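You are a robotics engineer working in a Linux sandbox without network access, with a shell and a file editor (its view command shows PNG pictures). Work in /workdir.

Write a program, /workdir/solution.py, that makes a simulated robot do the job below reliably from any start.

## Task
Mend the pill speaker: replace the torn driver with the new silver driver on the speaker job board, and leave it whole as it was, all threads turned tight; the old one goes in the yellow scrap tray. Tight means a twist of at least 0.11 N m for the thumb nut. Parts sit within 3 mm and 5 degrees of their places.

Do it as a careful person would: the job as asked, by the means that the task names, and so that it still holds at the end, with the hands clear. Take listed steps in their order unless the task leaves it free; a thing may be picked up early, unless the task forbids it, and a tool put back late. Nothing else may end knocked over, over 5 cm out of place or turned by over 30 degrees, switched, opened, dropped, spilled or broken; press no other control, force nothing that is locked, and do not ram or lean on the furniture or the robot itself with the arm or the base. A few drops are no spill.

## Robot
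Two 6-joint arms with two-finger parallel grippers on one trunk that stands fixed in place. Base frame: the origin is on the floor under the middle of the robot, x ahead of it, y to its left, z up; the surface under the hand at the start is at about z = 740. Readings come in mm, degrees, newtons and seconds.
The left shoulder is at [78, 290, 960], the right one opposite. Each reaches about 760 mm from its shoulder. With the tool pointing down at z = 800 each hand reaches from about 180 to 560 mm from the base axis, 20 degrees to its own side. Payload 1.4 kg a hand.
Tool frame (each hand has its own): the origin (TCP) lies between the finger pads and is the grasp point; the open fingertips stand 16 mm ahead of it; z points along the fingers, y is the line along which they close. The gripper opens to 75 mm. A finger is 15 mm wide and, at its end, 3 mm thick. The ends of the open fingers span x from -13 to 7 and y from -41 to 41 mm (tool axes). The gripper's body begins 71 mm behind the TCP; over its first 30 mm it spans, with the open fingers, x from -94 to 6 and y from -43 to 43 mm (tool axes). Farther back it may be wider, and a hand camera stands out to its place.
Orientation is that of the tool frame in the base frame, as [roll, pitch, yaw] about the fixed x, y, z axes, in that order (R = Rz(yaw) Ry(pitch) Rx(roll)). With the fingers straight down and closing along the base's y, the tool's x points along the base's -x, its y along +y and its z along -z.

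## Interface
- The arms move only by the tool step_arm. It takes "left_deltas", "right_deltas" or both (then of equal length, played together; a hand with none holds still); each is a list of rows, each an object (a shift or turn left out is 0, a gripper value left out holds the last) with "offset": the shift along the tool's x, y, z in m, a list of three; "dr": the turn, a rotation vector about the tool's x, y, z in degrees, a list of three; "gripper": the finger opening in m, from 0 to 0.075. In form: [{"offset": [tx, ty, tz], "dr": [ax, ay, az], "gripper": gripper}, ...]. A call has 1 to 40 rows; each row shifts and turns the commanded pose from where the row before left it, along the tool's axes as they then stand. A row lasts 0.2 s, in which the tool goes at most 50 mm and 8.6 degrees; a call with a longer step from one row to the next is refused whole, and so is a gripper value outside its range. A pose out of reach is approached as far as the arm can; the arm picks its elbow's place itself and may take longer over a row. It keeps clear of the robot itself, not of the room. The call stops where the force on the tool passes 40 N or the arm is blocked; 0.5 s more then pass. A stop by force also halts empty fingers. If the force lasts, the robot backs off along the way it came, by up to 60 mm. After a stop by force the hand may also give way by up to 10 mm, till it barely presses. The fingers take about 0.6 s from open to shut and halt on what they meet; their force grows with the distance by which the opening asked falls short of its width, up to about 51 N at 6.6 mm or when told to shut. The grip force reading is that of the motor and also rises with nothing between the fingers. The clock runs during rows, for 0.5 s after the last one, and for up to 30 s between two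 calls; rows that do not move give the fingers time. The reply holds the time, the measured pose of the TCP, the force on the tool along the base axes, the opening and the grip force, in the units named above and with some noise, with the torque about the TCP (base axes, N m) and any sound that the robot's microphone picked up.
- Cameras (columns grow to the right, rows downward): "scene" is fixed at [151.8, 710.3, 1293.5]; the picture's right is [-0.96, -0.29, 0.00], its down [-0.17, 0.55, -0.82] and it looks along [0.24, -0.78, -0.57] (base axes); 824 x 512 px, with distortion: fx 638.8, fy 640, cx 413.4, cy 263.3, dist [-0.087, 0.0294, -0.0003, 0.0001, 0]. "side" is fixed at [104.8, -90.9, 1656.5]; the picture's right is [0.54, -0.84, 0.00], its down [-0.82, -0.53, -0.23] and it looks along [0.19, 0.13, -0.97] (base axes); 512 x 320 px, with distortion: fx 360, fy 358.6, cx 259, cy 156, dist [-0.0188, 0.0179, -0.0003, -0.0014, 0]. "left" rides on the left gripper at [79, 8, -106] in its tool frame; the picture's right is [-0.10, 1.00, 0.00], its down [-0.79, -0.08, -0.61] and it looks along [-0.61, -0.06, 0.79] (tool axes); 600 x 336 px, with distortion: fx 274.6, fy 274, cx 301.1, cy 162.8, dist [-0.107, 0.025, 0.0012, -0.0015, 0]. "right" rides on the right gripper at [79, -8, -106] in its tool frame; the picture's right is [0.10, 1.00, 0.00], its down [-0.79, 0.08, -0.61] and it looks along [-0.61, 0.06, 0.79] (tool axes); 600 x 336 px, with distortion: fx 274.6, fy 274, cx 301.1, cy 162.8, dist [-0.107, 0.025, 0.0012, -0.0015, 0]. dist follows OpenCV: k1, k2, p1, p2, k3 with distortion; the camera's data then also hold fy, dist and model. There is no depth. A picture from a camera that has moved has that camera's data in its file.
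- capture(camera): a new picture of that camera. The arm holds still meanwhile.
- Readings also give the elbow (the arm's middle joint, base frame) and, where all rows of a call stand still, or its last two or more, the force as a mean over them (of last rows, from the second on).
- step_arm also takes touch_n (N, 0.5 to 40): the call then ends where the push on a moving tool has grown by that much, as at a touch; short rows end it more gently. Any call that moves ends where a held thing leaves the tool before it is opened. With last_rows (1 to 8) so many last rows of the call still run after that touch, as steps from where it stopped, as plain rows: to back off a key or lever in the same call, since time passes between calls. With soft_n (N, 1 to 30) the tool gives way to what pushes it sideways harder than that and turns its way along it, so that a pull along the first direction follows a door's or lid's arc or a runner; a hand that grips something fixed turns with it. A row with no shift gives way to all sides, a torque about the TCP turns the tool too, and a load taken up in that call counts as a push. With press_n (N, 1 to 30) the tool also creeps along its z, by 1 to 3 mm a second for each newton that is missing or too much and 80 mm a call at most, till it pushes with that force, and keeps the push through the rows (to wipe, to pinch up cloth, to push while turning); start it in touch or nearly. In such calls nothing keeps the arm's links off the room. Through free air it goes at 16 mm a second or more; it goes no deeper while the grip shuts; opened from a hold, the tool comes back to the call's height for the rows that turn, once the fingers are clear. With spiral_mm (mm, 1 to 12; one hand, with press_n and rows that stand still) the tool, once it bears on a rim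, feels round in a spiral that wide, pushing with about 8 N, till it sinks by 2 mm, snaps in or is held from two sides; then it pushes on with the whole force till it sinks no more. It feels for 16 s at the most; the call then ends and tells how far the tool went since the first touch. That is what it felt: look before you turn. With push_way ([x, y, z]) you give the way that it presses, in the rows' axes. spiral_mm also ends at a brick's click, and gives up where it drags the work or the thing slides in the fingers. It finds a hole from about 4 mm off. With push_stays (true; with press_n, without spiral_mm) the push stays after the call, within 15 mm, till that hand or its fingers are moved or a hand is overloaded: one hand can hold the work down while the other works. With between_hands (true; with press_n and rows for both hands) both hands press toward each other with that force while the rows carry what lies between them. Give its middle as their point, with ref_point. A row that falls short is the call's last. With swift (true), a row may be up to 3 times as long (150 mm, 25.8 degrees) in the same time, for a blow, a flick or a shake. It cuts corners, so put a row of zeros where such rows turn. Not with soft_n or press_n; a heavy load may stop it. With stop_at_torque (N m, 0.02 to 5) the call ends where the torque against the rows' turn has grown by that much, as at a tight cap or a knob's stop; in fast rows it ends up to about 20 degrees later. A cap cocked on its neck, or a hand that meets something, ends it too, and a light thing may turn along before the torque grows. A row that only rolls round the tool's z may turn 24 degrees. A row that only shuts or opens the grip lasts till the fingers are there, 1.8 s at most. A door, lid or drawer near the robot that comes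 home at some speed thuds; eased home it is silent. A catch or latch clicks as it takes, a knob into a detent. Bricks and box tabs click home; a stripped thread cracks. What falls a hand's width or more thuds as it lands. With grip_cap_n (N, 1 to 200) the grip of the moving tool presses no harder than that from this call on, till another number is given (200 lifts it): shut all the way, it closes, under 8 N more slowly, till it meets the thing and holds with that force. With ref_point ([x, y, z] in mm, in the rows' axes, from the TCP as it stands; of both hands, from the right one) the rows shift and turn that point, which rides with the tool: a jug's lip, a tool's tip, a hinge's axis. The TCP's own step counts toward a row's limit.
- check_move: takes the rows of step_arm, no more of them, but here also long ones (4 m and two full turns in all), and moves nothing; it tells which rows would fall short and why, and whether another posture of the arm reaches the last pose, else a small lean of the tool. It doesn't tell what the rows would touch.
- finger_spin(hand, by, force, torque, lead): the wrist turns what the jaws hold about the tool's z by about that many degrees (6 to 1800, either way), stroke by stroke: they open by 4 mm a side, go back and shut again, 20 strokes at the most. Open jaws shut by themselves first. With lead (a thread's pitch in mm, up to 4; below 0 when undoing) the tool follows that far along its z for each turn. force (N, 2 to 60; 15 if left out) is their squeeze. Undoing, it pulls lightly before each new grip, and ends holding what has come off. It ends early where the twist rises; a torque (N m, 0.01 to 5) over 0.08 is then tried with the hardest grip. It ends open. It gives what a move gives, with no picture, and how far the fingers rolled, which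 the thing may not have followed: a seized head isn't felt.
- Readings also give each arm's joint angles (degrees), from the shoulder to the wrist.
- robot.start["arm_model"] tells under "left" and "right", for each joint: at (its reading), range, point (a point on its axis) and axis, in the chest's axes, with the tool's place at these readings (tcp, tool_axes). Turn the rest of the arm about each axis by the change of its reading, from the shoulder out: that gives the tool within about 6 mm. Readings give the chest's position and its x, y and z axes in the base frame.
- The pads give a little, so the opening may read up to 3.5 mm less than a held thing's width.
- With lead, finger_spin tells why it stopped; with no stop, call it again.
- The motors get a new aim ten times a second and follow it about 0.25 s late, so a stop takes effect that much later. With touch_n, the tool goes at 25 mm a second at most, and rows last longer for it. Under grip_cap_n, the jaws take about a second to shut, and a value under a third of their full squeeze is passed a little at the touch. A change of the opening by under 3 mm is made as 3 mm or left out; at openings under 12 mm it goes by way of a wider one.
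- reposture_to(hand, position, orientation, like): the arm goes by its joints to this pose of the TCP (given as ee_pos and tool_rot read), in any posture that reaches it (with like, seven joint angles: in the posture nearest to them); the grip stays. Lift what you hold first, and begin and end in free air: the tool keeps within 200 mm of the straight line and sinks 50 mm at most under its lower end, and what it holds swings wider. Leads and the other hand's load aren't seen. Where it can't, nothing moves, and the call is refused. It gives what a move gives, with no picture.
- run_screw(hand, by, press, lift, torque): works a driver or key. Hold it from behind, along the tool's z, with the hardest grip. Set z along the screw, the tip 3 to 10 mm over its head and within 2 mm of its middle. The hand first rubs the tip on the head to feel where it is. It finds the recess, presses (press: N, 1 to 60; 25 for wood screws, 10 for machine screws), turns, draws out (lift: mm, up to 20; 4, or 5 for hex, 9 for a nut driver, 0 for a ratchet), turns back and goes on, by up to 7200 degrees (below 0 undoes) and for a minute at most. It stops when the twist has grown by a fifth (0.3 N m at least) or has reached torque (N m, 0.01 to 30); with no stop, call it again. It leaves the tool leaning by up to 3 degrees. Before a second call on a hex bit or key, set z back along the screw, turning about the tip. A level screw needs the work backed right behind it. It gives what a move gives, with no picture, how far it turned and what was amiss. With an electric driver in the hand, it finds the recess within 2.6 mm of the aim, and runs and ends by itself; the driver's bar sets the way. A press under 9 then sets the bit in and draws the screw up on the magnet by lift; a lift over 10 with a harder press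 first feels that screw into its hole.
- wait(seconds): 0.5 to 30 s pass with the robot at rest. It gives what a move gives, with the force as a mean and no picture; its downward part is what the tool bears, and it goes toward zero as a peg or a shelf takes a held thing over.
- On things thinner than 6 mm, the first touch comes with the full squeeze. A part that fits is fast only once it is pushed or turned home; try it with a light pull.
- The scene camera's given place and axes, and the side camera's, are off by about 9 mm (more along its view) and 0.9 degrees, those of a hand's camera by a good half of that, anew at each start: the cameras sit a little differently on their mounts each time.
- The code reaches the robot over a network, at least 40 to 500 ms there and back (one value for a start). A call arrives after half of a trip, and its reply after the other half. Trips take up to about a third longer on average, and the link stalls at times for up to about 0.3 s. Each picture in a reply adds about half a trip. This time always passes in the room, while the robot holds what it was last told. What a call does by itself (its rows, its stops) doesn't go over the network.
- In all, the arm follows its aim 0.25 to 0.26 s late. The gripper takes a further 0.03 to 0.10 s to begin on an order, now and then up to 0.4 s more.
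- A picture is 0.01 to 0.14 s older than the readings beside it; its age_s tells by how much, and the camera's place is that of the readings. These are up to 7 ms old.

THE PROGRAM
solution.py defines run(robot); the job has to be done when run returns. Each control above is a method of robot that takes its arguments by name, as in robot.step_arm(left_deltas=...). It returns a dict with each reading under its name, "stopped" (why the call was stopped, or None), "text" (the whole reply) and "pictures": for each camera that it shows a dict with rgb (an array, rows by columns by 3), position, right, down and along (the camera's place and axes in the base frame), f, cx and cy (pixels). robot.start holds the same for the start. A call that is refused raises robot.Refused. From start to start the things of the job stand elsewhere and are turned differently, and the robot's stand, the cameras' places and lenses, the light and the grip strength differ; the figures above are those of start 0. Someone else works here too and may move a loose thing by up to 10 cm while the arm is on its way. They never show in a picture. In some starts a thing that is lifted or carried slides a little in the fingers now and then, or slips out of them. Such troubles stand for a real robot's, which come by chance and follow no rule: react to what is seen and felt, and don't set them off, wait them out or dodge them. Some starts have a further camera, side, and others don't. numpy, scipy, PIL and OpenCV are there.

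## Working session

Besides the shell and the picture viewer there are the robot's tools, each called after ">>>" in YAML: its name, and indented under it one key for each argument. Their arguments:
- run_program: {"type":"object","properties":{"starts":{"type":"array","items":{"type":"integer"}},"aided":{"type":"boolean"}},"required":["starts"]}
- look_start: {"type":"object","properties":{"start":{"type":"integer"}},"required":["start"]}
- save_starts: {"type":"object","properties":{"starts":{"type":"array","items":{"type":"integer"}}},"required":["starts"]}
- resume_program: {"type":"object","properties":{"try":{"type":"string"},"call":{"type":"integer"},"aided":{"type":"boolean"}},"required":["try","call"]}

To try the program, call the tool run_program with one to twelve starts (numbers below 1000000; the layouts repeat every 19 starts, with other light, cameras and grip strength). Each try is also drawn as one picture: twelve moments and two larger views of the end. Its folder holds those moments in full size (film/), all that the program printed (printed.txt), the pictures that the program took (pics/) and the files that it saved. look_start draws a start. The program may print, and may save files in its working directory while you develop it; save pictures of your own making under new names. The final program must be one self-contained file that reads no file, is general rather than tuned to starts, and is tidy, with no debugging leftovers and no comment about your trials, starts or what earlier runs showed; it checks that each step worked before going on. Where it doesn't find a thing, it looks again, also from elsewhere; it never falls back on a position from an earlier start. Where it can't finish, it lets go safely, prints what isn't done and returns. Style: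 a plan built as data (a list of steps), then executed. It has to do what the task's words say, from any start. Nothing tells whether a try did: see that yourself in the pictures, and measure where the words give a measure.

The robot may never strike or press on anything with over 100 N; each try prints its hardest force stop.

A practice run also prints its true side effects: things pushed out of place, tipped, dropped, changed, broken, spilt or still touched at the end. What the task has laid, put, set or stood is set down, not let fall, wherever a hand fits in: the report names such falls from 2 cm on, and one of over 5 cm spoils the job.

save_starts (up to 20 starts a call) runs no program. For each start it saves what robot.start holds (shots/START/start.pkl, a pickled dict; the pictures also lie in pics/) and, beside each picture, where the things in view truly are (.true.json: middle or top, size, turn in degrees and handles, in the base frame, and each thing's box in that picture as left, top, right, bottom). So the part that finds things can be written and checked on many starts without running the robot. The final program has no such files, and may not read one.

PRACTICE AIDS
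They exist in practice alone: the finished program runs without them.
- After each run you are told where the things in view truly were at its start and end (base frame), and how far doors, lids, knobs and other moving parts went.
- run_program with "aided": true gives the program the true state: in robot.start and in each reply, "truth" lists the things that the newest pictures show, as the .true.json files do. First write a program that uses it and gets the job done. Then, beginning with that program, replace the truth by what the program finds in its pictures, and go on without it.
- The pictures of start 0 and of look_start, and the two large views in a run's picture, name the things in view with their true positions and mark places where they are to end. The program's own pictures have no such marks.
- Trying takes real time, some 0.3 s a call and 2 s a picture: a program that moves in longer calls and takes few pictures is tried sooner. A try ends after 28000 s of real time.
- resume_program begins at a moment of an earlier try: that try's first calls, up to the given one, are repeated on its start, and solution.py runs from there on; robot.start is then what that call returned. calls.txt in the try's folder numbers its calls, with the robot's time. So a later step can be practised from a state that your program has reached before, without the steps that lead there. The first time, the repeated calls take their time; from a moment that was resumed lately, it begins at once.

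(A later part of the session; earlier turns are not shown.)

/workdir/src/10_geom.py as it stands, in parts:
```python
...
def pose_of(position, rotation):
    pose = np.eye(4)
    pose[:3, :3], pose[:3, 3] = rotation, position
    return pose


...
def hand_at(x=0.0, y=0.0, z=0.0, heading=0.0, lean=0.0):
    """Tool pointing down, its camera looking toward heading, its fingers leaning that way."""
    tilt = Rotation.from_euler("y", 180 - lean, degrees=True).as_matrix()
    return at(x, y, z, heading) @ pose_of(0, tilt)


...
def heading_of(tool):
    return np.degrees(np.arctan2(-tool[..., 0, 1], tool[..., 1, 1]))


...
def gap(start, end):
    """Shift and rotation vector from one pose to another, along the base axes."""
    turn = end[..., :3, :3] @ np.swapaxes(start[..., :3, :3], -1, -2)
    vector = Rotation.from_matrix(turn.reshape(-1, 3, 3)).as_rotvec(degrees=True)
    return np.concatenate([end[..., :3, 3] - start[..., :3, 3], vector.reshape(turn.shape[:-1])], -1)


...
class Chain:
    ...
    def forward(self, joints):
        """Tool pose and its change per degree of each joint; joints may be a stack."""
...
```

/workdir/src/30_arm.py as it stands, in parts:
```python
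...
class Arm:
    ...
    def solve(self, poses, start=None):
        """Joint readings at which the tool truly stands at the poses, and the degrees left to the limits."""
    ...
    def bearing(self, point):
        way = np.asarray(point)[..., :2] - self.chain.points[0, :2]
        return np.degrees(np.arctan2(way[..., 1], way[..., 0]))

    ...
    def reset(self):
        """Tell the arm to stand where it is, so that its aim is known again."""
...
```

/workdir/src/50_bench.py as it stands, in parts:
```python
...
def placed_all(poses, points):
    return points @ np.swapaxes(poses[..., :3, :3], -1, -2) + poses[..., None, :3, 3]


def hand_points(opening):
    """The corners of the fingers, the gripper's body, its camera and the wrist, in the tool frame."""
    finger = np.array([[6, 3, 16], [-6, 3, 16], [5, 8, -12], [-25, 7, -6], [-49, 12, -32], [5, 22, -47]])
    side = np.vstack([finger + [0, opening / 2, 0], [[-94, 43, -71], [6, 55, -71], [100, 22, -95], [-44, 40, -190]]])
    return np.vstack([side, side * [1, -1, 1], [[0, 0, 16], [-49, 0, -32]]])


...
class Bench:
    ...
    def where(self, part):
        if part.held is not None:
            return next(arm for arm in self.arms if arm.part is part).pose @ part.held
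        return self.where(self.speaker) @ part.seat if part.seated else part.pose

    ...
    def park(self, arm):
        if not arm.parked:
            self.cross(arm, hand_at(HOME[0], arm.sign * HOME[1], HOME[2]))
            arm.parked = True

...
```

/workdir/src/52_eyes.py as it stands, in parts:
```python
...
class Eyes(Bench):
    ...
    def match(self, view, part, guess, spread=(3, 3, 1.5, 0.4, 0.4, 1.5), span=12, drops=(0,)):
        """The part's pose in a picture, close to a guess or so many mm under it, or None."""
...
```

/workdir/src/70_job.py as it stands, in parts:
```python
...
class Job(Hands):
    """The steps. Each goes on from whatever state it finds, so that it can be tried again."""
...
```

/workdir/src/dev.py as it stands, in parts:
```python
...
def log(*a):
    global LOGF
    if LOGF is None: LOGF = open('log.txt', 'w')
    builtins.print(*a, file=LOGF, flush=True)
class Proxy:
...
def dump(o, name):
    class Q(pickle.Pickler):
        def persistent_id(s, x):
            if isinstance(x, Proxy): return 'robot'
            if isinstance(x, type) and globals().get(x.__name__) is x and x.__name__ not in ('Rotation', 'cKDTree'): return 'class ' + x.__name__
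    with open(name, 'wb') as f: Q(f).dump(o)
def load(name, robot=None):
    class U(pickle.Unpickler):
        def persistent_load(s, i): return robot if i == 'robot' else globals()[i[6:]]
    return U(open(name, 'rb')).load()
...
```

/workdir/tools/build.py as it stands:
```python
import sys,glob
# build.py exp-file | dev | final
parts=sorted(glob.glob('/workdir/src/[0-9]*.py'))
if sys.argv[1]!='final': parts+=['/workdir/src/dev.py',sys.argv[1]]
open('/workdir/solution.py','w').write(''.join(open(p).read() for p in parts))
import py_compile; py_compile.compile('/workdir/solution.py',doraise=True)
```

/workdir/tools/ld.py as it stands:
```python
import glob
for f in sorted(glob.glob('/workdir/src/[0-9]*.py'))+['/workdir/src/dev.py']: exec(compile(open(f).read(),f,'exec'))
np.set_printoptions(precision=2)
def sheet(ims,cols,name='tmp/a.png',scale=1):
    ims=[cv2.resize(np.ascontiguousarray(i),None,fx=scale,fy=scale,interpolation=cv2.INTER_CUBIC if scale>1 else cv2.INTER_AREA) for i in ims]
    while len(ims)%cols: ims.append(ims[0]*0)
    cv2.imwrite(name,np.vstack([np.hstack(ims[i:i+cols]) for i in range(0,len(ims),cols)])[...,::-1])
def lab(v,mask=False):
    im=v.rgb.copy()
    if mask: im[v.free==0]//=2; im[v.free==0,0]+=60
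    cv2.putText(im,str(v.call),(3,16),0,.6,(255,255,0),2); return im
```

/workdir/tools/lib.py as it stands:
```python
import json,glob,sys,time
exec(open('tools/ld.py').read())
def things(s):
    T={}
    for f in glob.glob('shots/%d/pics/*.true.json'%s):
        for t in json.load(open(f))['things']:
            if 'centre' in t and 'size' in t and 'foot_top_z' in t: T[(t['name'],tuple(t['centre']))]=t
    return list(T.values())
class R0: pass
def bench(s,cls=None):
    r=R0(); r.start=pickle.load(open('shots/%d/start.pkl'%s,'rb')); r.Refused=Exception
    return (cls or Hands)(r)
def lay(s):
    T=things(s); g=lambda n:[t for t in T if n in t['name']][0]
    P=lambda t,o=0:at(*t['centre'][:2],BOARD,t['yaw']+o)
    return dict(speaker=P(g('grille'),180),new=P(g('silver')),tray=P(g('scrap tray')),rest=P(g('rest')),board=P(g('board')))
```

View /workdir/tmp/b.png

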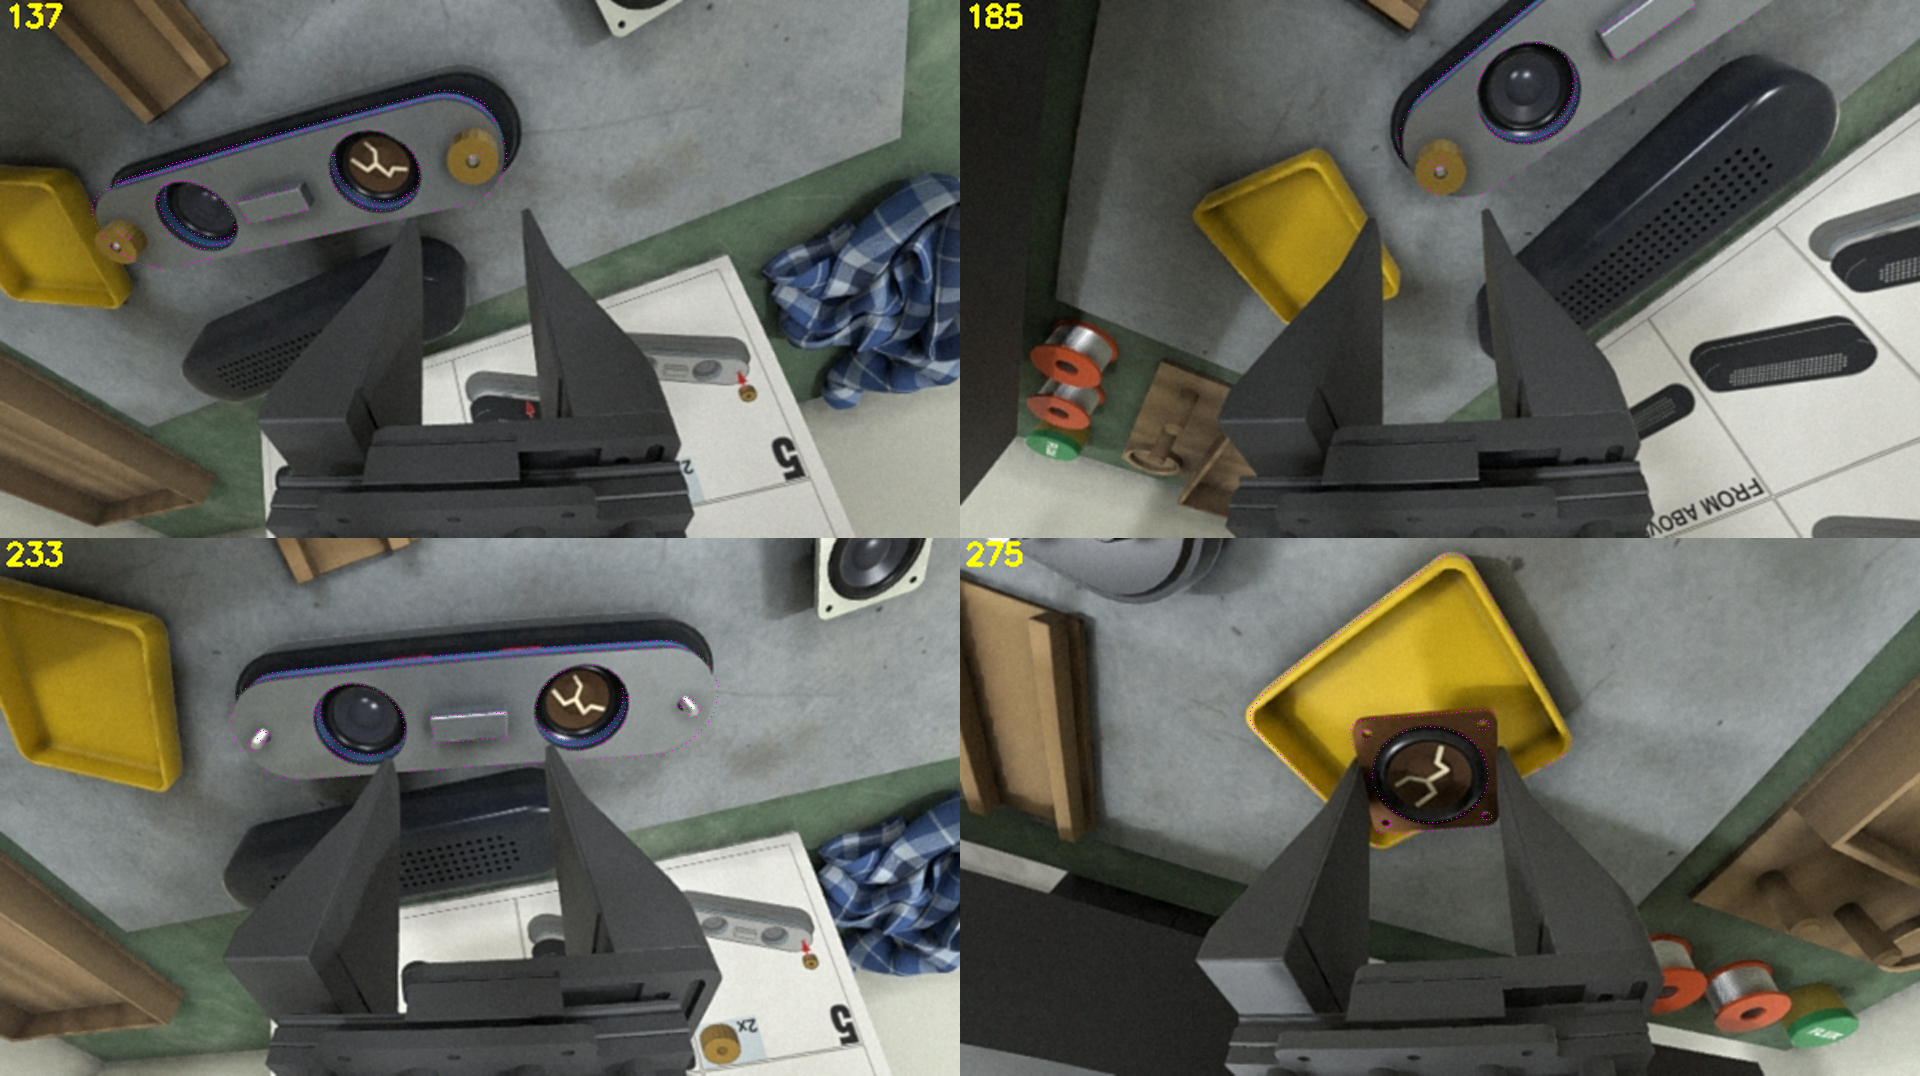

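View /workdir/tmp/a.png

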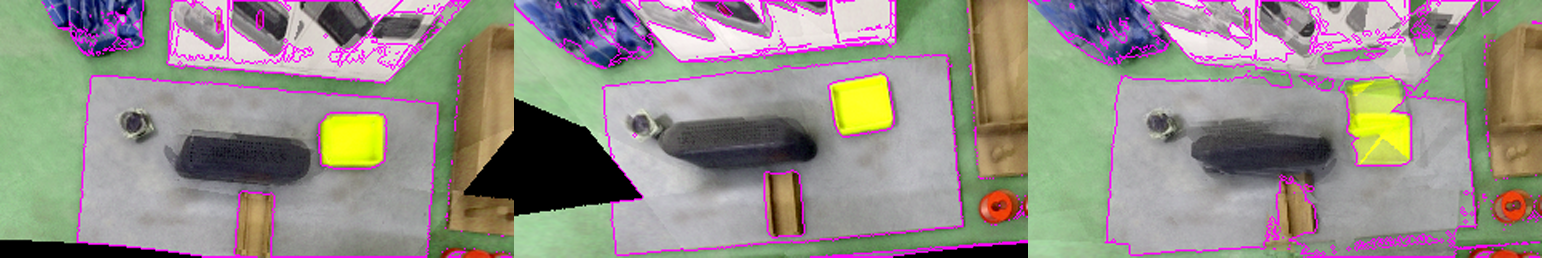

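```bash
cd /workdir; cat > exp/g1.py <<'EOF'
def rows_to(poses):
    rows = []
    for a, b in zip(poses, poses[1:]):
        g = gap(a, b); rows.append({"offset": (g[:3] @ a[:3, :3] / 1000).tolist(), "dr": (g[3:] @ a[:3, :3]).tolist()})
    return rows
def run(robot):
    robot = Proxy(robot); b = Job(robot)
    for a in b.arms: b.park(a)
    for a in b.arms: a.reset()
    log(b.left.chain.low, b.left.chain.high)
    for arm, (x, y, z, h, l) in ((b.left, (237, -32, 812, -180, 0)), (b.left, (286, -110, 780, -154, 0)), (b.right, (365, 145, 872, 1, 44)), (b.right, (350, 160, 872, 1, 44)), (b.left, (230, 200, 770, 0, 0)), (b.left, (520, 0, 800, 0, 0))):
        p0 = arm.chain.forward(arm.aim)[0]
        poses = [p0, hand_at(380, (y + p0[1, 3]) / 2, 900, h / 2, l / 2), hand_at(x + 60, y, z + 60, h, l)] + [hand_at(x + 60 * k, y, z + 60 * k, h, l) for k in (.8, .6, .4, .2, 0)] + [hand_at(x + 60, y, z + 60, h, l)]
        t = _time.time(); rep = robot.r.check_move(**{arm.side + '_deltas': rows_to(poses)})
        log(arm.side, (x, y, z, h, l), '%.2f' % (_time.time() - t), list(rep.keys()), rep['text'])
EOF
python tools/build.py exp/g1.py
```

```text
(no output)
```

>>> run_program:
  starts: [0]

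```text
start 0: the program ran to its end; ended at 9 s after 10 calls; force stops 0; side effects: none; picture: runs/031_start0/film.png
truly, at the start (base frame, mm): pill speaker housing middle [405.0, 91.0, 776.0], turned -109.0 degrees; silver driver middle [323.0, 259.0, 762.0], turned -83.0 degrees; pill speaker grille middle [405.0, 91.0, 790.0], turned -109.0 degrees; yellow scrap tray top [291.0, -118.0, 753.0], turned 148.0 degrees; scrap tray middle [291.0, -118.0, 759.0], turned -32.0 degrees; speaker job board middle [315.0, 46.0, 744.0], turned -89.0 degrees; parts rest middle [220.0, 44.0, 756.0], turned -89.0 degrees; solder reel middle [181.0, -340.0, 754.0], turned -85.0 degrees; speaker leaflet middle [612.0, 61.0, 873.0], turned -90.0 degrees; solder reel middle [181.0, -426.0, 754.0], turned -94.0 degrees; wooden caddy middle [421.0, -430.0, 762.0], turned -90.0 degrees
truly, at the end (base frame, mm): pill speaker housing middle [405.0, 91.0, 776.0], turned -109.0 degrees; silver driver middle [323.0, 259.0, 762.0], turned -83.0 degrees; pill speaker grille middle [405.0, 91.0, 790.0], turned -109.0 degrees; yellow scrap tray top [291.0, -118.0, 753.0], turned 148.0 degrees; solder reel middle [181.0, -340.0, 754.0], turned -85.0 degrees; solder reel middle [181.0, -426.0, 754.0], turned -94.0 degrees; wooden caddy middle [421.0, -430.0, 762.0], turned -90.0 degrees; flux tin middle [181.0, -510.0, 755.0], turned -90.0 degrees; scrap tray middle [291.0, -118.0, 759.0], turned -32.0 degrees; parts rest middle [220.0, 44.0, 756.0], turned -89.0 degrees; speaker job board middle [315.0, 46.0, 744.0], turned -89.0 degrees; blue cloth middle [597.0, 384.0, 762.0], its own corners [[616.0, 322.0, 741.0], [536.0, 291.0, 758.0], [568.0, 447.0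, 741.0], [738.0, 339.0, 760.0]], 19% lying open; speaker leaflet middle [612.0, 61.0, 873.0], turned -90.0 degrees
```

```bash
cd /workdir; cat runs/031_start0/log.txt
```

```text
[-148.  -88.    2.  -88.    2. -118.] [173. 118. 175.  88. 178. 118.]
left (237, -32, 812, -180, 0) 0.22 ['stopped', 'text', 'left hand would fall short', 'pictures'] left hand would fall short: row 2, 8 (row 2: joint 6 at its end (1 is at the shoulder); short by 4.0 mm and 3.0 degrees; no clear posture reaches the last pose from here; it does with the tool turned by [15.0, 0.0, 0.0] degrees about the base axes)
left (286, -110, 780, -154, 0) 0.18 ['stopped', 'text', 'every row is in reach', 'pictures'] every row is in reach
right (365, 145, 872, 1, 44) 0.17 ['stopped', 'text', 'every row is in reach', 'pictures'] every row is in reach
right (350, 160, 872, 1, 44) 0.17 ['stopped', 'text', 'every row is in reach', 'pictures'] every row is in reach
left (230, 200, 770, 0, 0) 0.17 ['stopped', 'text', 'every row is in reach', 'pictures'] every row is in reach
left (520, 0, 800, 0, 0) 0.20 ['stopped', 'text', 'left hand would fall short', 'pictures'] left hand would fall short: row 2, 3, 4, 5, 6, 7, 8 (row 2: joint 4 at its end (1 is at the shoulder); short by 135.0 mm and 0.0 degrees; no clear posture reaches the last pose from here)
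```

```bash
cd /workdir; cat > tools/t26.py <<'EOF'
exec(open('tools/lib.py').read())
np.set_printoptions(precision=1)
for run,s,calls in (('030_start0',0,(277,282,288)),('030_start18',18,(79,108,137))):
    b=bench(s)
    for m in load('runs/%s/moves.pkl'%run):
        if m['call'] in calls:
            a=getattr(b,m['arm'])
            for q in (m['aim'],m['q']):
                p=a.chain.forward(q)[0]; print(m['call'],q,p[:3,3],p[:3,2]*100,heading_of(p).round())
EOF
python tools/t26.py; sed -n '78,80p;281,283p' runs/030_start18/calls.txt | cut -c1-300; grep -n "^28[1-3]" runs/030_start0/calls.txt | cut -c1-300; ls runs/030_start18/ runs/030_start18/film
```

```text
277 [ 65.3  60.4  63.3  61.5  91.  -86.2] [295.5 -99.9 765.5] [ -2.2   9.1 -99.6] -151.0
277 [ 65.8  57.2  63.8  63.   92.5 -85.5] [ 296.4 -101.   790.5] [  1.1   8.2 -99.7] -151.0
282 [  67.3   33.6  105.5   45.3   91.4 -111.3] [243.9 -23.2 794.1] [ -0.7   8.1 -99.7] -179.0
282 [  67.1   30.6  104.2   49.3   91.9 -110.3] [246.3 -21.4 817.4] [  0.2   7.9 -99.7] -177.0
288 [  67.3   33.6  105.5   45.3   93.2 -111.3] [248.7 -21.3 795.6] [  2.2   9.3 -99.5] -179.0
288 [  67.1   30.5  103.4   50.3   92.3 -110.7] [248.3 -22.6 822.1] [  0.9   8.2 -99.7] -178.0
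79 [ 66.2  58.2  47.7  57.5 134.5  69.9] [359.3 163.9 872.3] [ 72.3  -9.6 -68.4] -10.0
79 [ 64.4  52.9  55.6  49.6 129.5  62.6] [364.7 161.6 879.8] [ 69.8  -1.5 -71.6] -5.0
108 [ 66.2  58.8  47.1  57.9 134.2  69.6] [358.9 164.2 870.2] [ 71.9  -9.8 -68.8] -9.0
108 [ 62.6  50.4  60.2  44.8 125.2  55.4] [370.9 155.1 877.9] [ 66.8   3.6 -74.3] 0.0
137 [ 66.2  58.9  47.1  57.9 134.3  69.5] [358.9 164.  869.1] [ 71.9  -9.9 -68.8] -9.0
137 [ 62.3  50.2  60.9  44.2 124.6  54.6] [371.5 153.9 875.6] [ 66.3   4.1 -74.8] 1.0
78 153.0 s capture
79 156.0 s step_arm
80 157.0 s reposture_to
281:281 610.2 s step_arm
282:282 613.9 s step_arm
283:283 614.8 s reposture_to
runs/030_start18/:
calls.txt
end.pkl
film
film.png
fits.pkl
log.txt
moves.pkl
pics
printed.txt
s00.pkl
s01.pkl
s02.pkl
s03.pkl
solution.py
views.pkl

runs/030_start18/film:
00_0s.png
01_19s.png
02_31s.png
03_50s.png
04_75s.png
05_109s.png
06_122s.png
07_149s.png
08_177s.png
09_210s.png
10_236s.png
11_264s.png
```

```bash
cd /workdir; cat > exp/g2.py <<'EOF'
import re
def rows_to(poses):
    rows = []
    for a, b in zip(poses, poses[1:]):
        g = gap(a, b); rows.append({"offset": (g[:3] @ a[:3, :3] / 1000).tolist(), "dr": (g[3:] @ a[:3, :3]).tolist()})
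    return rows
def run(robot):
    robot = Proxy(robot); b = Job(robot); rng = np.random.default_rng(int(robot.start['left_ee_pos'][0] * 10))
    for a in b.arms: b.park(a)
    for a in b.arms: a.reset()
    out = []; t0 = _time.time()
    while len(out) < 700 and _time.time() - t0 < 400:
        arm = b.arms[len(out) % 2]
        v = np.array([rng.uniform(190, 430), arm.sign * rng.uniform(-260, 460), rng.uniform(760, 930), rng.uniform(-125, 125), rng.choice([0, 0, 15, 30, 45]), 0])
        def pose(v): return hand_at(*v[:3], arm.bearing(v[:3]) + v[3], v[4]) @ pose_of(0, Rotation.from_euler('x', v[5], degrees=True).as_matrix())
        if arm.solve(pose(v))[1] < 4: continue
        p0 = arm.chain.forward(arm.aim)[0]; h = arm.bearing(v[:3]) + v[3]
        mid = np.array([400 if v[1] * arm.sign > 0 else 330, (v[1] + p0[1, 3]) / 2, 900, v[3] / 2, v[4] / 2, 0])
        poses = [p0, pose(mid), pose(v)]; vs = [mid, v]
        for k in range(100):
            w = np.clip(v + rng.normal(size=6) * [14, 14, 12, 6, 3, 2], [180, -480, 755, -125, -8, -8], [480, 480, 950, 125, 50, 8])
            if arm.solve(pose(w))[1] > 4: v = w; poses.append(pose(v)); vs.append(v)
            if len(poses) == 41: break
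        try: text = robot.r.check_move(**{arm.side + '_deltas': rows_to(poses)})['text']
        except robot.Refused as e: continue
        out.append((arm.side, np.array(poses[1:]), np.array(vs), text))
    dump(out, 'guard.pkl'); dump(b, 'b.pkl')
EOF
python tools/build.py exp/g2.py
```

```text
(no output)
```

>>> run_program:
  starts: [0,18]

```text
start 0: the program ran to its end; ended at 218 s after 704 calls; force stops 0; side effects: none; picture: runs/032_start0/film.png
truly, at the start (base frame, mm): pill speaker housing middle [405.0, 91.0, 776.0], turned -109.0 degrees; silver driver middle [323.0, 259.0, 762.0], turned -83.0 degrees; pill speaker grille middle [405.0, 91.0, 790.0], turned -109.0 degrees; yellow scrap tray top [291.0, -118.0, 753.0], turned 148.0 degrees; scrap tray middle [291.0, -118.0, 759.0], turned -32.0 degrees; speaker job board middle [315.0, 46.0, 744.0], turned -89.0 degrees; parts rest middle [220.0, 44.0, 756.0], turned -89.0 degrees; solder reel middle [181.0, -340.0, 754.0], turned -85.0 degrees; speaker leaflet middle [612.0, 61.0, 873.0], turned -90.0 degrees; solder reel middle [181.0, -426.0, 754.0], turned -94.0 degrees; wooden caddy middle [421.0, -430.0, 762.0], turned -90.0 degrees
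truly, at the end (base frame, mm): pill speaker housing middle [405.0, 91.0, 776.0], turned -109.0 degrees; silver driver middle [323.0, 259.0, 762.0], turned -83.0 degrees; pill speaker grille middle [405.0, 91.0, 790.0], turned -109.0 degrees; yellow scrap tray top [291.0, -118.0, 753.0], turned 148.0 degrees; solder reel middle [181.0, -340.0, 754.0], turned -85.0 degrees; solder reel middle [181.0, -426.0, 754.0], turned -94.0 degrees; wooden caddy middle [421.0, -430.0, 762.0], turned -90.0 degrees; flux tin middle [181.0, -510.0, 755.0], turned -90.0 degrees; scrap tray middle [291.0, -118.0, 759.0], turned -32.0 degrees; parts rest middle [220.0, 44.0, 756.0], turned -89.0 degrees; speaker job board middle [315.0, 46.0, 744.0], turned -89.0 degrees; blue cloth middle [597.0, 384.0, 762.0], its own corners [[616.0, 322.0, 741.0], [536.0, 291.0, 758.0], [568.0, 447.0, 741.0], [738.0, 339.0, 760.0]], 19% lying open; speaker leaflet middle [612.0, 61.0, 873.0], turned -90.0 degrees

start 18: the program ran to its end; ended at 263 s after 704 calls; force stops 0; side effects: none; picture: runs/032_start18/film.png
truly, at the start (base frame, mm): pill speaker housing middle [422.0, 134.0, 776.0], turned -74.0 degrees; silver driver middle [435.0, 400.0, 762.0], turned 168.0 degrees; pill speaker grille middle [422.0, 134.0, 790.0], turned -74.0 degrees; yellow scrap tray top [378.0, -88.0, 753.0], turned 90.0 degrees; speaker job board middle [318.0, 147.0, 744.0], turned -90.0 degrees; scrap tray middle [378.0, -88.0, 759.0], turned -90.0 degrees; parts rest middle [223.0, 147.0, 756.0], turned -90.0 degrees; solder reel middle [181.0, -240.0, 754.0], turned -85.0 degrees; speaker leaflet middle [623.0, 139.0, 873.0], turned -90.0 degrees; solder reel middle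 [181.0, -326.0, 754.0], turned -94.0 degrees; wooden caddy middle [421.0, -330.0, 762.0], turned -90.0 degrees; blue cloth middle [597.0, 484.0, 762.0], its own corners [[616.0, 422.0, 741.0], [535.0, 392.0, 758.0], [568.0, 547.0, 741.0], [738.0, 439.0, 760.0]], 19% lying open
truly, at the end (base frame, mm): pill speaker housing middle [422.0, 134.0, 776.0], turned -74.0 degrees; silver driver middle [435.0, 400.0, 762.0], turned 168.0 degrees; pill speaker grille middle [422.0, 134.0, 790.0], turned -74.0 degrees; yellow scrap tray top [378.0, -88.0, 753.0], turned 90.0 degrees; solder reel middle [181.0, -326.0, 754.0], turned -94.0 degrees; solder reel middle [181.0, -240.0, 754.0], turned -85.0 degrees; flux tin middle [181.0, -410.0, 755.0], turned -90.0 degrees; wooden caddy middle [421.0, -330.0, 762.0], turned -90.0 degrees; parts rest middle [223.0, 147.0, 756.0], turned -90.0 degrees; speaker job board middle [318.0, 147.0, 744.0], turned -90.0 degrees; scrap tray middle [378.0, -88.0, 759.0], turned -90.0 degrees; speaker leaflet middle [623.0, 139.0, 873.0], turned -90.0 degrees; blue cloth middle [597.0, 484.0, 762.0], its own corners [[616.0, 422.0, 741.0], [535.0, 392.0, 758.0], [568.0, 547.0, 741.0], [738.0, 439.0, 760.0]], 19% lying open
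```

```bash
cd /workdir; cat > tools/g3.py <<'EOF'
exec(open('tools/lib.py').read())
import re,collections
D=[]; why=collections.Counter()
for run in ('032_start0','032_start18'):
    b=load('runs/%s/b.pkl'%run)
    for side,poses,vs,text in load('runs/%s/guard.pkl'%run):
        bad=np.zeros(len(poses),bool)
        if 'fall short' in text:
            m=re.match(r'.*?row ([\d, ]+?) \(row (\d+): (.*?);',text)
            if not m: print(text); continue
            bad[np.array(m.group(1).split(','),int)-1]=True; why[m.group(3)]+=1
        D.append((run,side,poses,vs,bad,text,b))
if __name__=='__main__':
    print(why,len(D),sum(d[4].sum() for d in D),sum(len(d[4]) for d in D))
    for d in D[:60]:
        if d[4].any(): print(d[1],''.join('x' if x else '.' for x in d[4]),d[3][d[4].argmax()].round(),d[5].split('(',1)[1][:100])
EOF
python tools/g3.py
```

```text
Counter({"the arm would meet the robot's body": 390, 'the arm would meet the other arm': 36}) 1400 5553 56000
left .xxxxxxxxxxxxxxxxxxxx....x.....xxxxxxxxx [ 255. -228.  847.   41.   45.    0.] row 2: the arm would meet the robot's body; short by 6.0 mm and 0.0 degrees; no clear posture reache
right ....xxx...xxxxxxxxxxxxxxxxxxxxxxxxxxxx.. [ 180.   63.  755. -103.    4.   -1.] row 5: the arm would meet the robot's body; short by 23.0 mm and 4.0 degrees; another posture of the
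left .......................xxx.............. [205. 205. 830.  -4.  16.   2.] row 24: the arm would meet the robot's body; short by 9.0 mm and 2.0 degrees; another posture of the
left .....................xxx.xxxxxxxxxxxx..x [229. -16. 780. -46.  32.   1.] row 22: the arm would meet the robot's body; short by 7.0 mm and 1.0 degrees; no clear posture reach
right ...........................xxxxxxxxxxxxx [ 290. -167.  771.   -4.   22.    4.] row 28: the arm would meet the robot's body; short by 6.0 mm and 2.0 degrees; no clear posture reach
right ...x..xxxxxxxxxxxxxxxxx..x.............. [257. 148. 823. -15.  47.   0.] row 4: the arm would meet the robot's body; short by 6.0 mm and 3.0 degrees; another posture of the 
left ...........xxxxxxxxxxxxxxxxxxxxxxxxxxxxx [ 202. -102.  806. -103.   14.   -7.] row 12: the arm would meet the robot's body; short by 13.0 mm and 6.0 degrees; no clear posture reac
left ..............xxxxxxxx..........x..xx... [180. 401. 825.  -7.   5.   8.] row 15: the arm would meet the robot's body; short by 13.0 mm and 3.0 degrees; another posture of th
right .xxxxxxxxxxxxx........xxxxxxxxxxxx...... [255.  46. 838. -53.  45.   0.] row 2: the arm would meet the robot's body; short by 19.0 mm and 2.0 degrees; another posture of the
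left ...xxxxxx............................... [301. -86. 827.  36.  45.   5.] row 4: the arm would meet the robot's body; short by 10.0 mm and 3.0 degrees; another posture of the
right .......................xxxx....x........ [202.  53. 816.  99.  16.  -8.] row 24: the arm would meet the robot's body; short by 14.0 mm and 1.0 degrees; another posture of th
right .xx..................................... [ 259. -304.  881.   -4.   30.    0.] row 2: the arm would meet the robot's body; short by 16.0 mm and 2.0 degrees; another posture of the
left ......................xxxxxxxxxxx.xxxxxx [215.  45. 796. -10.   5.  -5.] row 23: the arm would meet the robot's body; short by 22.0 mm and 7.0 degrees; no clear posture reac
```

```bash
cd /workdir; cat > tools/g4.py <<'EOF'
exec(open('tools/g3.py').read().split("if __name__")[0])
P=[];Y=[];K=[];S=[];V=[]
for run,side,poses,vs,bad,text,b in D:
    n=len(bad)
    if bad.any(): n=bad.argmax()+1   # up to the first failure only
    for k in range(1,n):
        P.append(poses[k]);Y.append(bad[k]);K.append('other' in text and bad[k]);S.append(1 if side=='left' else -1);V.append(vs[k])
P,Y,K,S,V=map(np.array,(P,Y,K,S,V)); print(len(P),Y.sum(),K.sum())
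def dbox(pts,X=182,Z=846):
    dx,dz=pts[...,0]-X,pts[...,2]-Z
    return np.where((dx>0)|(dz>0),np.hypot(dx.clip(0),dz.clip(0)),np.maximum(dx,dz))
H=hand_points(75); pts=placed_all(P,H); d=dbox(pts)
body=Y&~K
print('fail: min d pct',np.percentile(d.min(1)[body],[0,10,50,90,100]),'ok',np.percentile(d.min(1)[~Y],[0,.1,1,5]))
for j in range(len(H)):
    m=d.argmin(1)==j
    if (m&body).sum(): print(H[j],(m&body).sum(),'fail d',np.percentile(d[m&body,j],[0,50,90,100]),'ok min',np.percentile(d[m&~Y,j],[0,1]) if (m&~Y).any() else '')
far=body&(d.min(1)>28)
for v,s,dd,j in zip(V[far],S[far],d.min(1)[far],d.argmin(1)[far]): print(s,v.round(),dd.round(),H[j])
print('other')
for v,s in zip(V[K],S[K]): print(s,v.round())
EOF
python tools/g4.py
```

```text
43476 426 302
fail: min d pct [-81.94 -33.85 -12.81   8.47  84.04] ok [-54.03 -21.68  -2.39  14.85]
[ 6.  40.5 16. ] 15 fail d [-29.17  -8.2   42.92  74.25] ok min [-32.8   -3.28]
[-6.  40.5 16. ] 4 fail d [-28.4  -18.83 -10.83  -8.93] ok min [-14.27  -1.75]
[  5.   45.5 -12. ] 6 fail d [-25.46  -9.05  -3.92  -3.04] ok min [-38.93 -25.28]
[-25.   44.5  -6. ] 3 fail d [-28.68  -8.7   -4.88  -3.93] ok min [-10.13   1.79]
[-49.   49.5 -32. ] 4 fail d [-7.11 -0.66 15.53 20.06] ok min [-12.34   4.43]
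[  5.   59.5 -47. ] 6 fail d [-39.73 -25.87 -18.99 -18.3 ] ok min [-21.76  -5.72]
[-94.  43. -71.] 2 fail d [-0.16  4.43  8.11  9.03] ok min [-12.56   7.28]
[100.  22. -95.] 19 fail d [-71.03 -24.03  -5.13  -3.  ] ok min [-28.92  -0.6 ]
[  6.  -40.5  16. ] 14 fail d [-25.64 -14.52  -2.23  84.04] ok min [-39.43  -4.97]
[ -6.  -40.5  16. ] 6 fail d [-15.79  -5.08   7.83   8.7 ] ok min [-37.6    0.58]
[  5.  -45.5 -12. ] 6 fail d [-27.17 -13.27   3.88  20.58] ok min [-16.98  -2.5 ]
[-25.  -44.5  -6. ] 7 fail d [-35.77 -14.51  -7.    -3.52] ok min [-11.62   5.11]
[-49.  -49.5 -32. ] 4 fail d [-12.8   -6.74   3.52   7.91] ok min [1.62 8.09]
[  5.  -59.5 -47. ] 7 fail d [-26.83 -16.53  -4.82  -4.47] ok min [-18.67  -4.29]
[-94. -43. -71.] 2 fail d [-25.29  -7.     7.63  11.29] ok min [-1.56 11.45]
[100. -22. -95.] 16 fail d [-81.94 -16.46  -5.57  11.03] ok min [-54.03  -1.3 ]
[ 0.  0. 16.] 3 fail d [-1.04  9.97 35.67 42.09] ok min [0.05 2.89]
1 [181. 121. 901.   4.  37.   8.] 42.0 [ 0.  0. 16.]
1 [243. 381. 916.  -7.  30.   0.] 74.0 [ 6.  40.5 16. ]
1 [190. 387. 908. -11.  37.   2.] 44.0 [ 6.  40.5 16. ]
1 [180. 329. 908.  52.  17.   5.] 41.0 [ 6.  40.5 16. ]
1 [223. 203. 944. -15.  45.   0.] 84.0 [  6.  -40.5  16. ]
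other
-1 [ 180.   63.  755. -103.    4.   -1.]
1 [205. 205. 830.  -4.  16.   2.]
-1 [257. 148. 823. -15.  47.   0.]
1 [180. 401. 825.  -7.   5.   8.]
-1 [255.  46. 838. -53.  45.   0.]
1 [301. -86. 827.  36.  45.   5.]
-1 [202.  53. 816.  99.  16.  -8.]
-1 [ 259. -304.  881.   -4.   30.    0.]
-1 [ 254.   75.  755. -102.    8.   -7.]
1 [ 197. -146.  822.   39.    0.    0.]
-1 [215. -66. 755.  40.  48.  -4.]
1 [180. 284. 938. -65.  22.  -6.]
-1 [247. 272. 854.  23.  37.  -5.]
-1 [203. 184. 763. -80.  -1.   4.]
1 [250. 314. 947.  -3.  31.  -5.]
1 [ 208. -135.  845.  -12.   11.   -2.]
-1 [ 180. -254.  892. -106.   -2.   -0.]
1 [ 232. -193.  809.  115.    5.    1.]
-1 [236.  33. 819.  -6.  45.   0.]
-1 [321. 142. 855. 109.  -6.  -2.]
1 [198. 437. 817. -89.   0.   0.]
-1 [ 202. -109.  786.   55.   15.    0.]
1 [192. -50. 869. -10.  -7.  -4.]
1 [ 202. -160.  830.   36.   15.    0.]
-1 [ 182.  111.  854. -108.    0.    2.]
-1 [ 182. -373.  877. -122.   -5.   -3.]
-1 [223.  90. 831.  21.  42.   8.]
1 [195.  79. 774. -32.  30.   0.]
-1 [ 180. -398.  832.   21.   -5.   -2.]
1 [236.  50. 802. -77.   7.   5.]
1 [264. 449. 786. -22.  30.   0.]
-1 [ 180. -480.  830.  109.    8.   -1.]
1 [ 197. -195.  851.  -47.   43.    1.]
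1 [206. 170. 839. -61.  -2.   3.]
1 [198. 280. 870.  70.  13.  -4.]
1 [287.  39. 802.  52.  26.  -4.]
1 [250. -76. 765.  22.  17.   3.]
-1 [221. -88. 791.  37.  36.  -1.]
-1 [236. -31. 790.  61.  16.   2.]
-1 [185. 194. 860. -23.  38.  -4.]
1 [ 214. -216.  842.  114.   -8.    2.]
-1 [ 216. -201.  755. -107.    1.    7.]
-1 [269. 154. 774. -22.  30.   0.]
-1 [ 190. -344.  859.  -42.    7.    7.]
1 [180. 256. 895.  76.  25.   7.]
1 [180. 416. 837. -58.   0.   0.]
-1 [ 180. -105.  865.  -85.    3.    7.]
-1 [ 283. -101.  796.  -61.   26.    3.]
1 [198. -32. 771. 106.  -8.   8.]
1 [210. 399. 881.  -9.  22.  -4.]
-1 [189. 160. 859. -17.  14.  -3.]
-1 [ 289. -177.  791.   -7.   30.    0.]
-1 [182. -94. 857.  22.   9.  -3.]
-1 [ 253. -172.  833.  -55.   45.    0.]
1 [240. -58. 789.  23.  30.   0.]
-1 [ 186. -286.  877.  -36.    1.   -2.]
-1 [ 224. -104.  811.   23.   27.    0.]
-1 [ 228. -297.  857.  -21.   10.   -5.]
-1 [ 192. -109.  869.   22.    0.    0.]
1 [192. 271. 856. 121.   8.  -5.]
1 [182. 127. 855.  72.  50.   8.]
1 [180.  11. 859.  84.  13.  -5.]
1 [246. 235. 757.  53.   2.   6.]
-1 [308. -96. 844. -53.  47.   8.]
1 [180. 299. 886. -82.  -0.  -1.]
-1 [202. -94. 755. -24.   6.  -4.]
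-1 [ 225. -382.  817. -105.    0.    0.]
1 [189. 131. 842.  59.  43.   1.]
-1 [200.   1. 772. -35.  45.   0.]
1 [ 376. -238.  853.   38.   45.    0.]
-1 [221. 145. 832.  13.   0.   0.]
-1 [240. -23. 806.  54.   0.   0.]
1 [201. 364. 870. -86.   1.   5.]
-1 [276. 204. 776. -42.  45.   0.]
1 [ 265. -178.  837. -101.    0.    0.]
1 [216.  54. 793. -13.  -2.   0.]
-1 [315. 171. 813. -73.  45.   0.]
-1 [ 205. -223.  890.   15.    5.    8.]
1 [ 256.  254.  772. -110.    4.   -1.]
-1 [ 260. -224.  765.  -13.   10.   -7.]
1 [212.  73. 792.  89.  17.   1.]
-1 [270.  28. 756. -63.  16.   0.]
-1 [255.  -9. 763.  70.  17.   5.]
-1 [ 263. -241.  897.  -19.   28.   -5.]
1 [194.  64. 873. -22.  13.   1.]
1 [206.  79. 766.  95.   0.   6.]
-1 [ 195. -184.  868.  -16.   11.    1.]
-1 [ 249. -454.  811. -113.    8.   -8.]
-1 [238. -57. 792.  47.   0.   0.]
1 [206. 337. 850.  52.  20.  -3.]
-1 [ 180. -442.  784.    3.   10.    8.]
-1 [ 201. -226.  870.   58.    3.    1.]
1 [219. 280. 789. -57.   0.   0.]
1 [298.  28. 789.  35.  45.   0.]
-1 [ 198. -408.  826.  -16.    3.    6.]
1 [180. 312. 911. -51.  14.  -0.]
-1 [ 220. -112.  770.  -99.   13.   -1.]
1 [ 230. -120.  813.   10.   28.   -2.]
1 [181. 321. 945.  80.  10.   8.]
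1 [195.  55. 827. 105.  -3.   0.]
-1 [ 203.  210.  786. -112.    0.    0.]
1 [ 206. -117.  796.    2.   45.    0.]
-1 [ 281. -423.  799.  -11.   30.   -0.]
-1 [ 210. -243.  837.    5.    9.   -0.]
-1 [ 220. -313.  783.  -56.   -8.   -6.]
1 [193.  93. 807. -29.   0.   0.]
-1 [ 183.  108.  863. -103.   19.    6.]
-1 [ 198. -356.  860.   86.   17.    8.]
-1 [ 243. -440.  755.   27.   17.   -7.]
-1 [ 193. -268.  926.  -97.   -8.   -8.]
1 [180. 133. 851.  74.  16.  -6.]
-1 [187. -22. 840. -32.  12.  -4.]
1 [ 297. -171.  839.  -52.   15.   -4.]
-1 [182.  86. 829. -50.  -7.   5.]
1 [191. -84. 859. -94.  40.  -7.]
-1 [258. 259. 782.  55.  45.   0.]
1 [ 196. -200.  797.   93.   -2.    1.]
-1 [ 212.  -33.  758. -105.   -2.   -5.]
1 [304.  56. 794.  37.  30.  -0.]
-1 [219. 108. 836.  17.  -8.   1.]
1 [229.  77. 815. -37.  37.  -6.]
1 [254. 203. 771.  73.  15.   0.]
-1 [ 195. -135.  803.   16.    0.    0.]
-1 [203. -73. 818.  23.   0.   0.]
1 [261. 355. 923.  -6.  31.  -3.]
-1 [198. -21. 815.  14.   0.   0.]
1 [252. -17. 849.  34.  48.  -1.]
-1 [ 191. -237.  858.   81.   15.    0.]
1 [274. -93. 821.  51.  34.  -1.]
-1 [ 193. -422.  816.   73.    0.    0.]
1 [ 218.  -98.  791. -108.   15.    0.]
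1 [ 300. -174.  830.  -92.   -4.   -5.]
-1 [ 193. -249.  763.  -48.    3.    8.]
1 [ 241. -118.  766.  -88.   15.    0.]
1 [311.  27. 823.  72.  39.   3.]
1 [213. 401. 822.  87.  30.   0.]
1 [185. 333. 903. -57.  31.   7.]
-1 [ 196. -203.  835.  -89.    0.    0.]
1 [180. 127. 936.   7.  36.  -5.]
-1 [ 180. -232.  868.   15.    8.   -8.]
1 [ 204. -155.  806.  -21.   45.    0.]
1 [180.   6. 845.  54.  -0.  -5.]
-1 [ 200. -139.  781.   53.   15.    0.]
1 [189. 251. 814. -16.  -4.   4.]
-1 [192.  18. 790. -67.  30.   0.]
-1 [244. -42. 777.  94.   0.   0.]
-1 [235. 164. 790. -76.  45.   0.]
-1 [ 207. -202.  830. -115.    2.   -0.]
1 [194.  -4. 826. -52.  44.  -8.]
-1 [ 211. -397.  794.  -50.   12.    6.]
-1 [ 210. -443.  769.  115.    0.    0.]
-1 [293. 215. 799.  21.  27.   1.]
1 [197. 396. 846.  80.  15.   0.]
-1 [203. 220. 845.  20.  49.   1.]
1 [240. 262. 892.  20.  17.   3.]
1 [217. 442. 783.  76.  24.  -3.]
1 [202. 378. 870.  -7.  11.  -1.]
1 [ 268.  190.  781. -117.    6.   -2.]
1 [ 204. -195.  784.   31.   15.    0.]
1 [215. 424. 846.  85.  -8.   5.]
-1 [193. -39. 857.  23.  -1.  -6.]
1 [299. 215. 776.  25.  21.   6.]
-1 [256. 164. 849. 116.   4.  -2.]
1 [220. 360. 770.  57.   0.   0.]
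1 [289. -82. 807.  44.  50.   2.]
-1 [318. -64. 833. -43.  50.   6.]
1 [275.   8. 788.  12.  49.   4.]
-1 [185.  26. 817. -51.   2.   3.]
1 [ 190. -176.  865.  -66.   48.    0.]
1 [180.  98. 874.  11.   6.   0.]
-1 [243. 154. 773.  20.   3.  -3.]
-1 [ 284. -418.  758.   30.   14.   -0.]
-1 [ 258. -379.  764.   32.    6.    4.]
1 [213.  75. 795.  77.  21.   0.]
1 [ 268. -121.  867.  -27.    1.   -1.]
1 [ 258. -209.  863.  -85.   22.   -8.]
-1 [ 203. -398.  867.  -70.   44.   -1.]
1 [ 361. -185.  879.   48.   42.   -7.]
-1 [212.  60. 794. 107.  10.  -3.]
-1 [240. -93. 782.  57.   2.   0.]
1 [ 231. -216.  813.  -13.   27.   -1.]
1 [214. 198. 804. 123.  -4.  -6.]
-1 [391. 180. 819. -24.  32.   5.]
1 [206.  48. 841. -56.  50.  -5.]
-1 [336. 245. 844.  14.  36.   8.]
1 [ 276. -185.  843.   73.   16.    8.]
1 [259. 391. 890.   7.  38.   4.]
-1 [ 245. -141.  810.  100.    3.    1.]
-1 [ 212. -250.  771.   36.    0.    0.]
1 [235. -42. 845.  64.  46.   2.]
-1 [ 186. -346.  893.  -87.   -0.   -5.]
1 [180.  92. 872.  -2.   6.  -1.]
-1 [ 223. -261.  867.   -9.    8.    1.]
-1 [270.  29. 833. -18.  39.  -8.]
1 [285. 143. 771.  72.  45.   0.]
1 [190.  -4. 885.  11.  17.  -1.]
-1 [180. -92. 861. -76.   0.  -1.]
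1 [202. 111. 822.  -2.  23.   2.]
1 [296. -25. 768.  77.  45.   0.]
1 [190. 341. 835. -21.   0.   0.]
-1 [204. 153. 870. -46.  -2.  -4.]
-1 [ 263. -352.  902.  -15.   30.   -8.]
1 [219. 164. 795.  84.  12.   3.]
1 [ 262. -154.  795.   20.    8.   -5.]
1 [204. -61. 793.  48.  21.  -2.]
1 [ 304. -188.  845.   53.   24.    4.]
-1 [ 277. -377.  791.   44.   30.   -0.]
1 [205. 227. 786. -25.   4.   0.]
1 [199.  22. 849. -75.  42.  -5.]
-1 [219. 130. 793. -10.  -1.   1.]
1 [211. -15. 819. -59.  34.   1.]
-1 [ 192. -231.  866.   67.   28.    3.]
1 [225. 389. 791. -76.  27.  -1.]
1 [230.   7. 818.  51.  45.   0.]
-1 [ 268. -236.  755.  -14.   11.    2.]
-1 [285. 160. 818. -68.  45.   0.]
1 [245.  30. 774. -49.  -3.  -2.]
-1 [269.  30. 814. 116.  -7.  -0.]
1 [180. 456. 864.  84.  29.  -8.]
-1 [ 212.  -18.  813. -111.   15.   -2.]
1 [ 231. -228.  856.   47.   49.   -7.]
-1 [322. 106. 789. -55.  40.   1.]
-1 [217.  69. 834. -81.  45.   0.]
1 [273. -85. 816.  14.  50.  -1.]
-1 [ 253. -248.  877.  -17.   29.    0.]
-1 [228.  -2. 792. -54.  30.   0.]
-1 [198. 138. 793.  57.  30.   0.]
-1 [280. 126. 773. -88.  19.   2.]
-1 [250. 127. 838. -76.  42.   0.]
-1 [ 241. -290.  875.  -17.   23.   -1.]
-1 [ 303. -421.  785.   -1.   30.    0.]
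1 [197. 281. 856.  64.  32.  -1.]
-1 [ 303. -456.  834.    0.   40.   -8.]
1 [ 351. -180.  768.   70.   45.    0.]
1 [252. 186. 776.  84.  22.   0.]
1 [284. -91. 755.  83.  15.   8.]
-1 [ 217. -404.  773.  108.   15.    0.]
1 [182.  46. 843.  75.  43.  -4.]
1 [225. 253. 879.  11.  21.  -3.]
1 [180. 469. 861. -70.  11.  -3.]
1 [192. 304. 881.  -9.   0.   0.]
1 [203. 112. 791.  93.  -4.  -2.]
1 [197. -16. 871.   0.  17.  -4.]
-1 [212. 165. 837. -96.  30.   0.]
-1 [180. -31. 846. -80.  12.   2.]
-1 [ 240. -165.  794.   70.   -2.   -8.]
-1 [ 278. -358.  801. -125.   -5.   -2.]
1 [211. 190. 830. 101.  -3.   5.]
1 [247. 202. 890.   6.  30.   0.]
-1 [250. 153. 835. -28.   6.  -4.]
1 [180.  99. 850.  16.  14.  -1.]
1 [301.  91. 764.  71.  35.   8.]
1 [180. -35. 813.  95.  -1.   0.]
1 [ 213. -144.  773.  -60.    0.    0.]
-1 [195.  42. 879.  10.  31.  -1.]
-1 [ 224. -167.  758.   27.   19.   -4.]
1 [293. -45. 839.  92.  46.  -7.]
1 [208. 287. 891. 118.   1.   3.]
-1 [203. -60. 794.  -5.  -7.  -2.]
-1 [ 201. -236.  862.   61.    4.   -4.]
-1 [399. 245. 795. -28.  42.  -6.]
-1 [287. 179. 850.  19.  15.   0.]
-1 [ 209. -248.  844.   79.   -4.   -8.]
1 [247. 249. 858.  14.  21.   4.]
-1 [ 191. -113.  849.   -4.   14.   -6.]
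1 [213. 199. 767. -80.  32.   6.]
-1 [233. -49. 787.  20.  37.   2.]
-1 [ 229.  201.  829. -105.    0.    0.]
-1 [ 265. -148.  826.  -79.   37.   -2.]
1 [180. 284. 877. -91.  -5.   6.]
-1 [222. -93. 755. -50.   2.  -3.]
-1 [ 202. -301.  789.  -45.    0.    0.]
-1 [264.  27. 812.  80.  -8.  -2.]
1 [191. -43. 833.  32.  27.   2.]
-1 [222. -29. 787.  48.  30.   0.]
-1 [202.  31. 865.   2.   1.   6.]
-1 [ 235. -380.  782.  122.    1.   -1.]
1 [234. 385. 755.  68.  -2.   1.]
-1 [ 214. -207.  775.  -90.    5.    4.]
-1 [ 187. -211.  892.   10.   14.    2.]
-1 [195.  51. 782. -90.  30.   0.]
-1 [306.  39. 763. -39.  30.   5.]
1 [257. -25. 815. -79.  -7.   5.]
-1 [315. 185. 864. -30.  22.   4.]
1 [221. 460. 764. -26.  18.  -2.]
1 [ 232. -185.  857.   84.   15.    1.]
-1 [180. -43. 870.  48.   3.  -3.]
1 [200.  73. 812.  90.  30.   0.]
-1 [ 295. -158.  770.  -35.   20.    2.]
1 [ 187. -129.  815.  -31.   40.   -1.]
-1 [ 197. -299.  870.  -81.   33.    2.]
1 [ 197. -157.  864.  -54.   30.    0.]
-1 [180. -24. 846.  97.  13.  -2.]
-1 [288.  13. 798. -25.  47.  -5.]
-1 [ 187. -241.  860.   49.   25.   -3.]
-1 [358. 145. 848. -76.  40.  -3.]
-1 [ 190. -303.  822.  -58.    0.    0.]
1 [ 248. -174.  832.   78.   45.    0.]
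-1 [ 192. -312.  852.  -59.    0.    2.]
1 [228. 157. 810. -65.   7.  -6.]
1 [221. 371. 791. -82.   5.  -2.]
1 [180. -83. 860. -29.  -0.  -2.]
```

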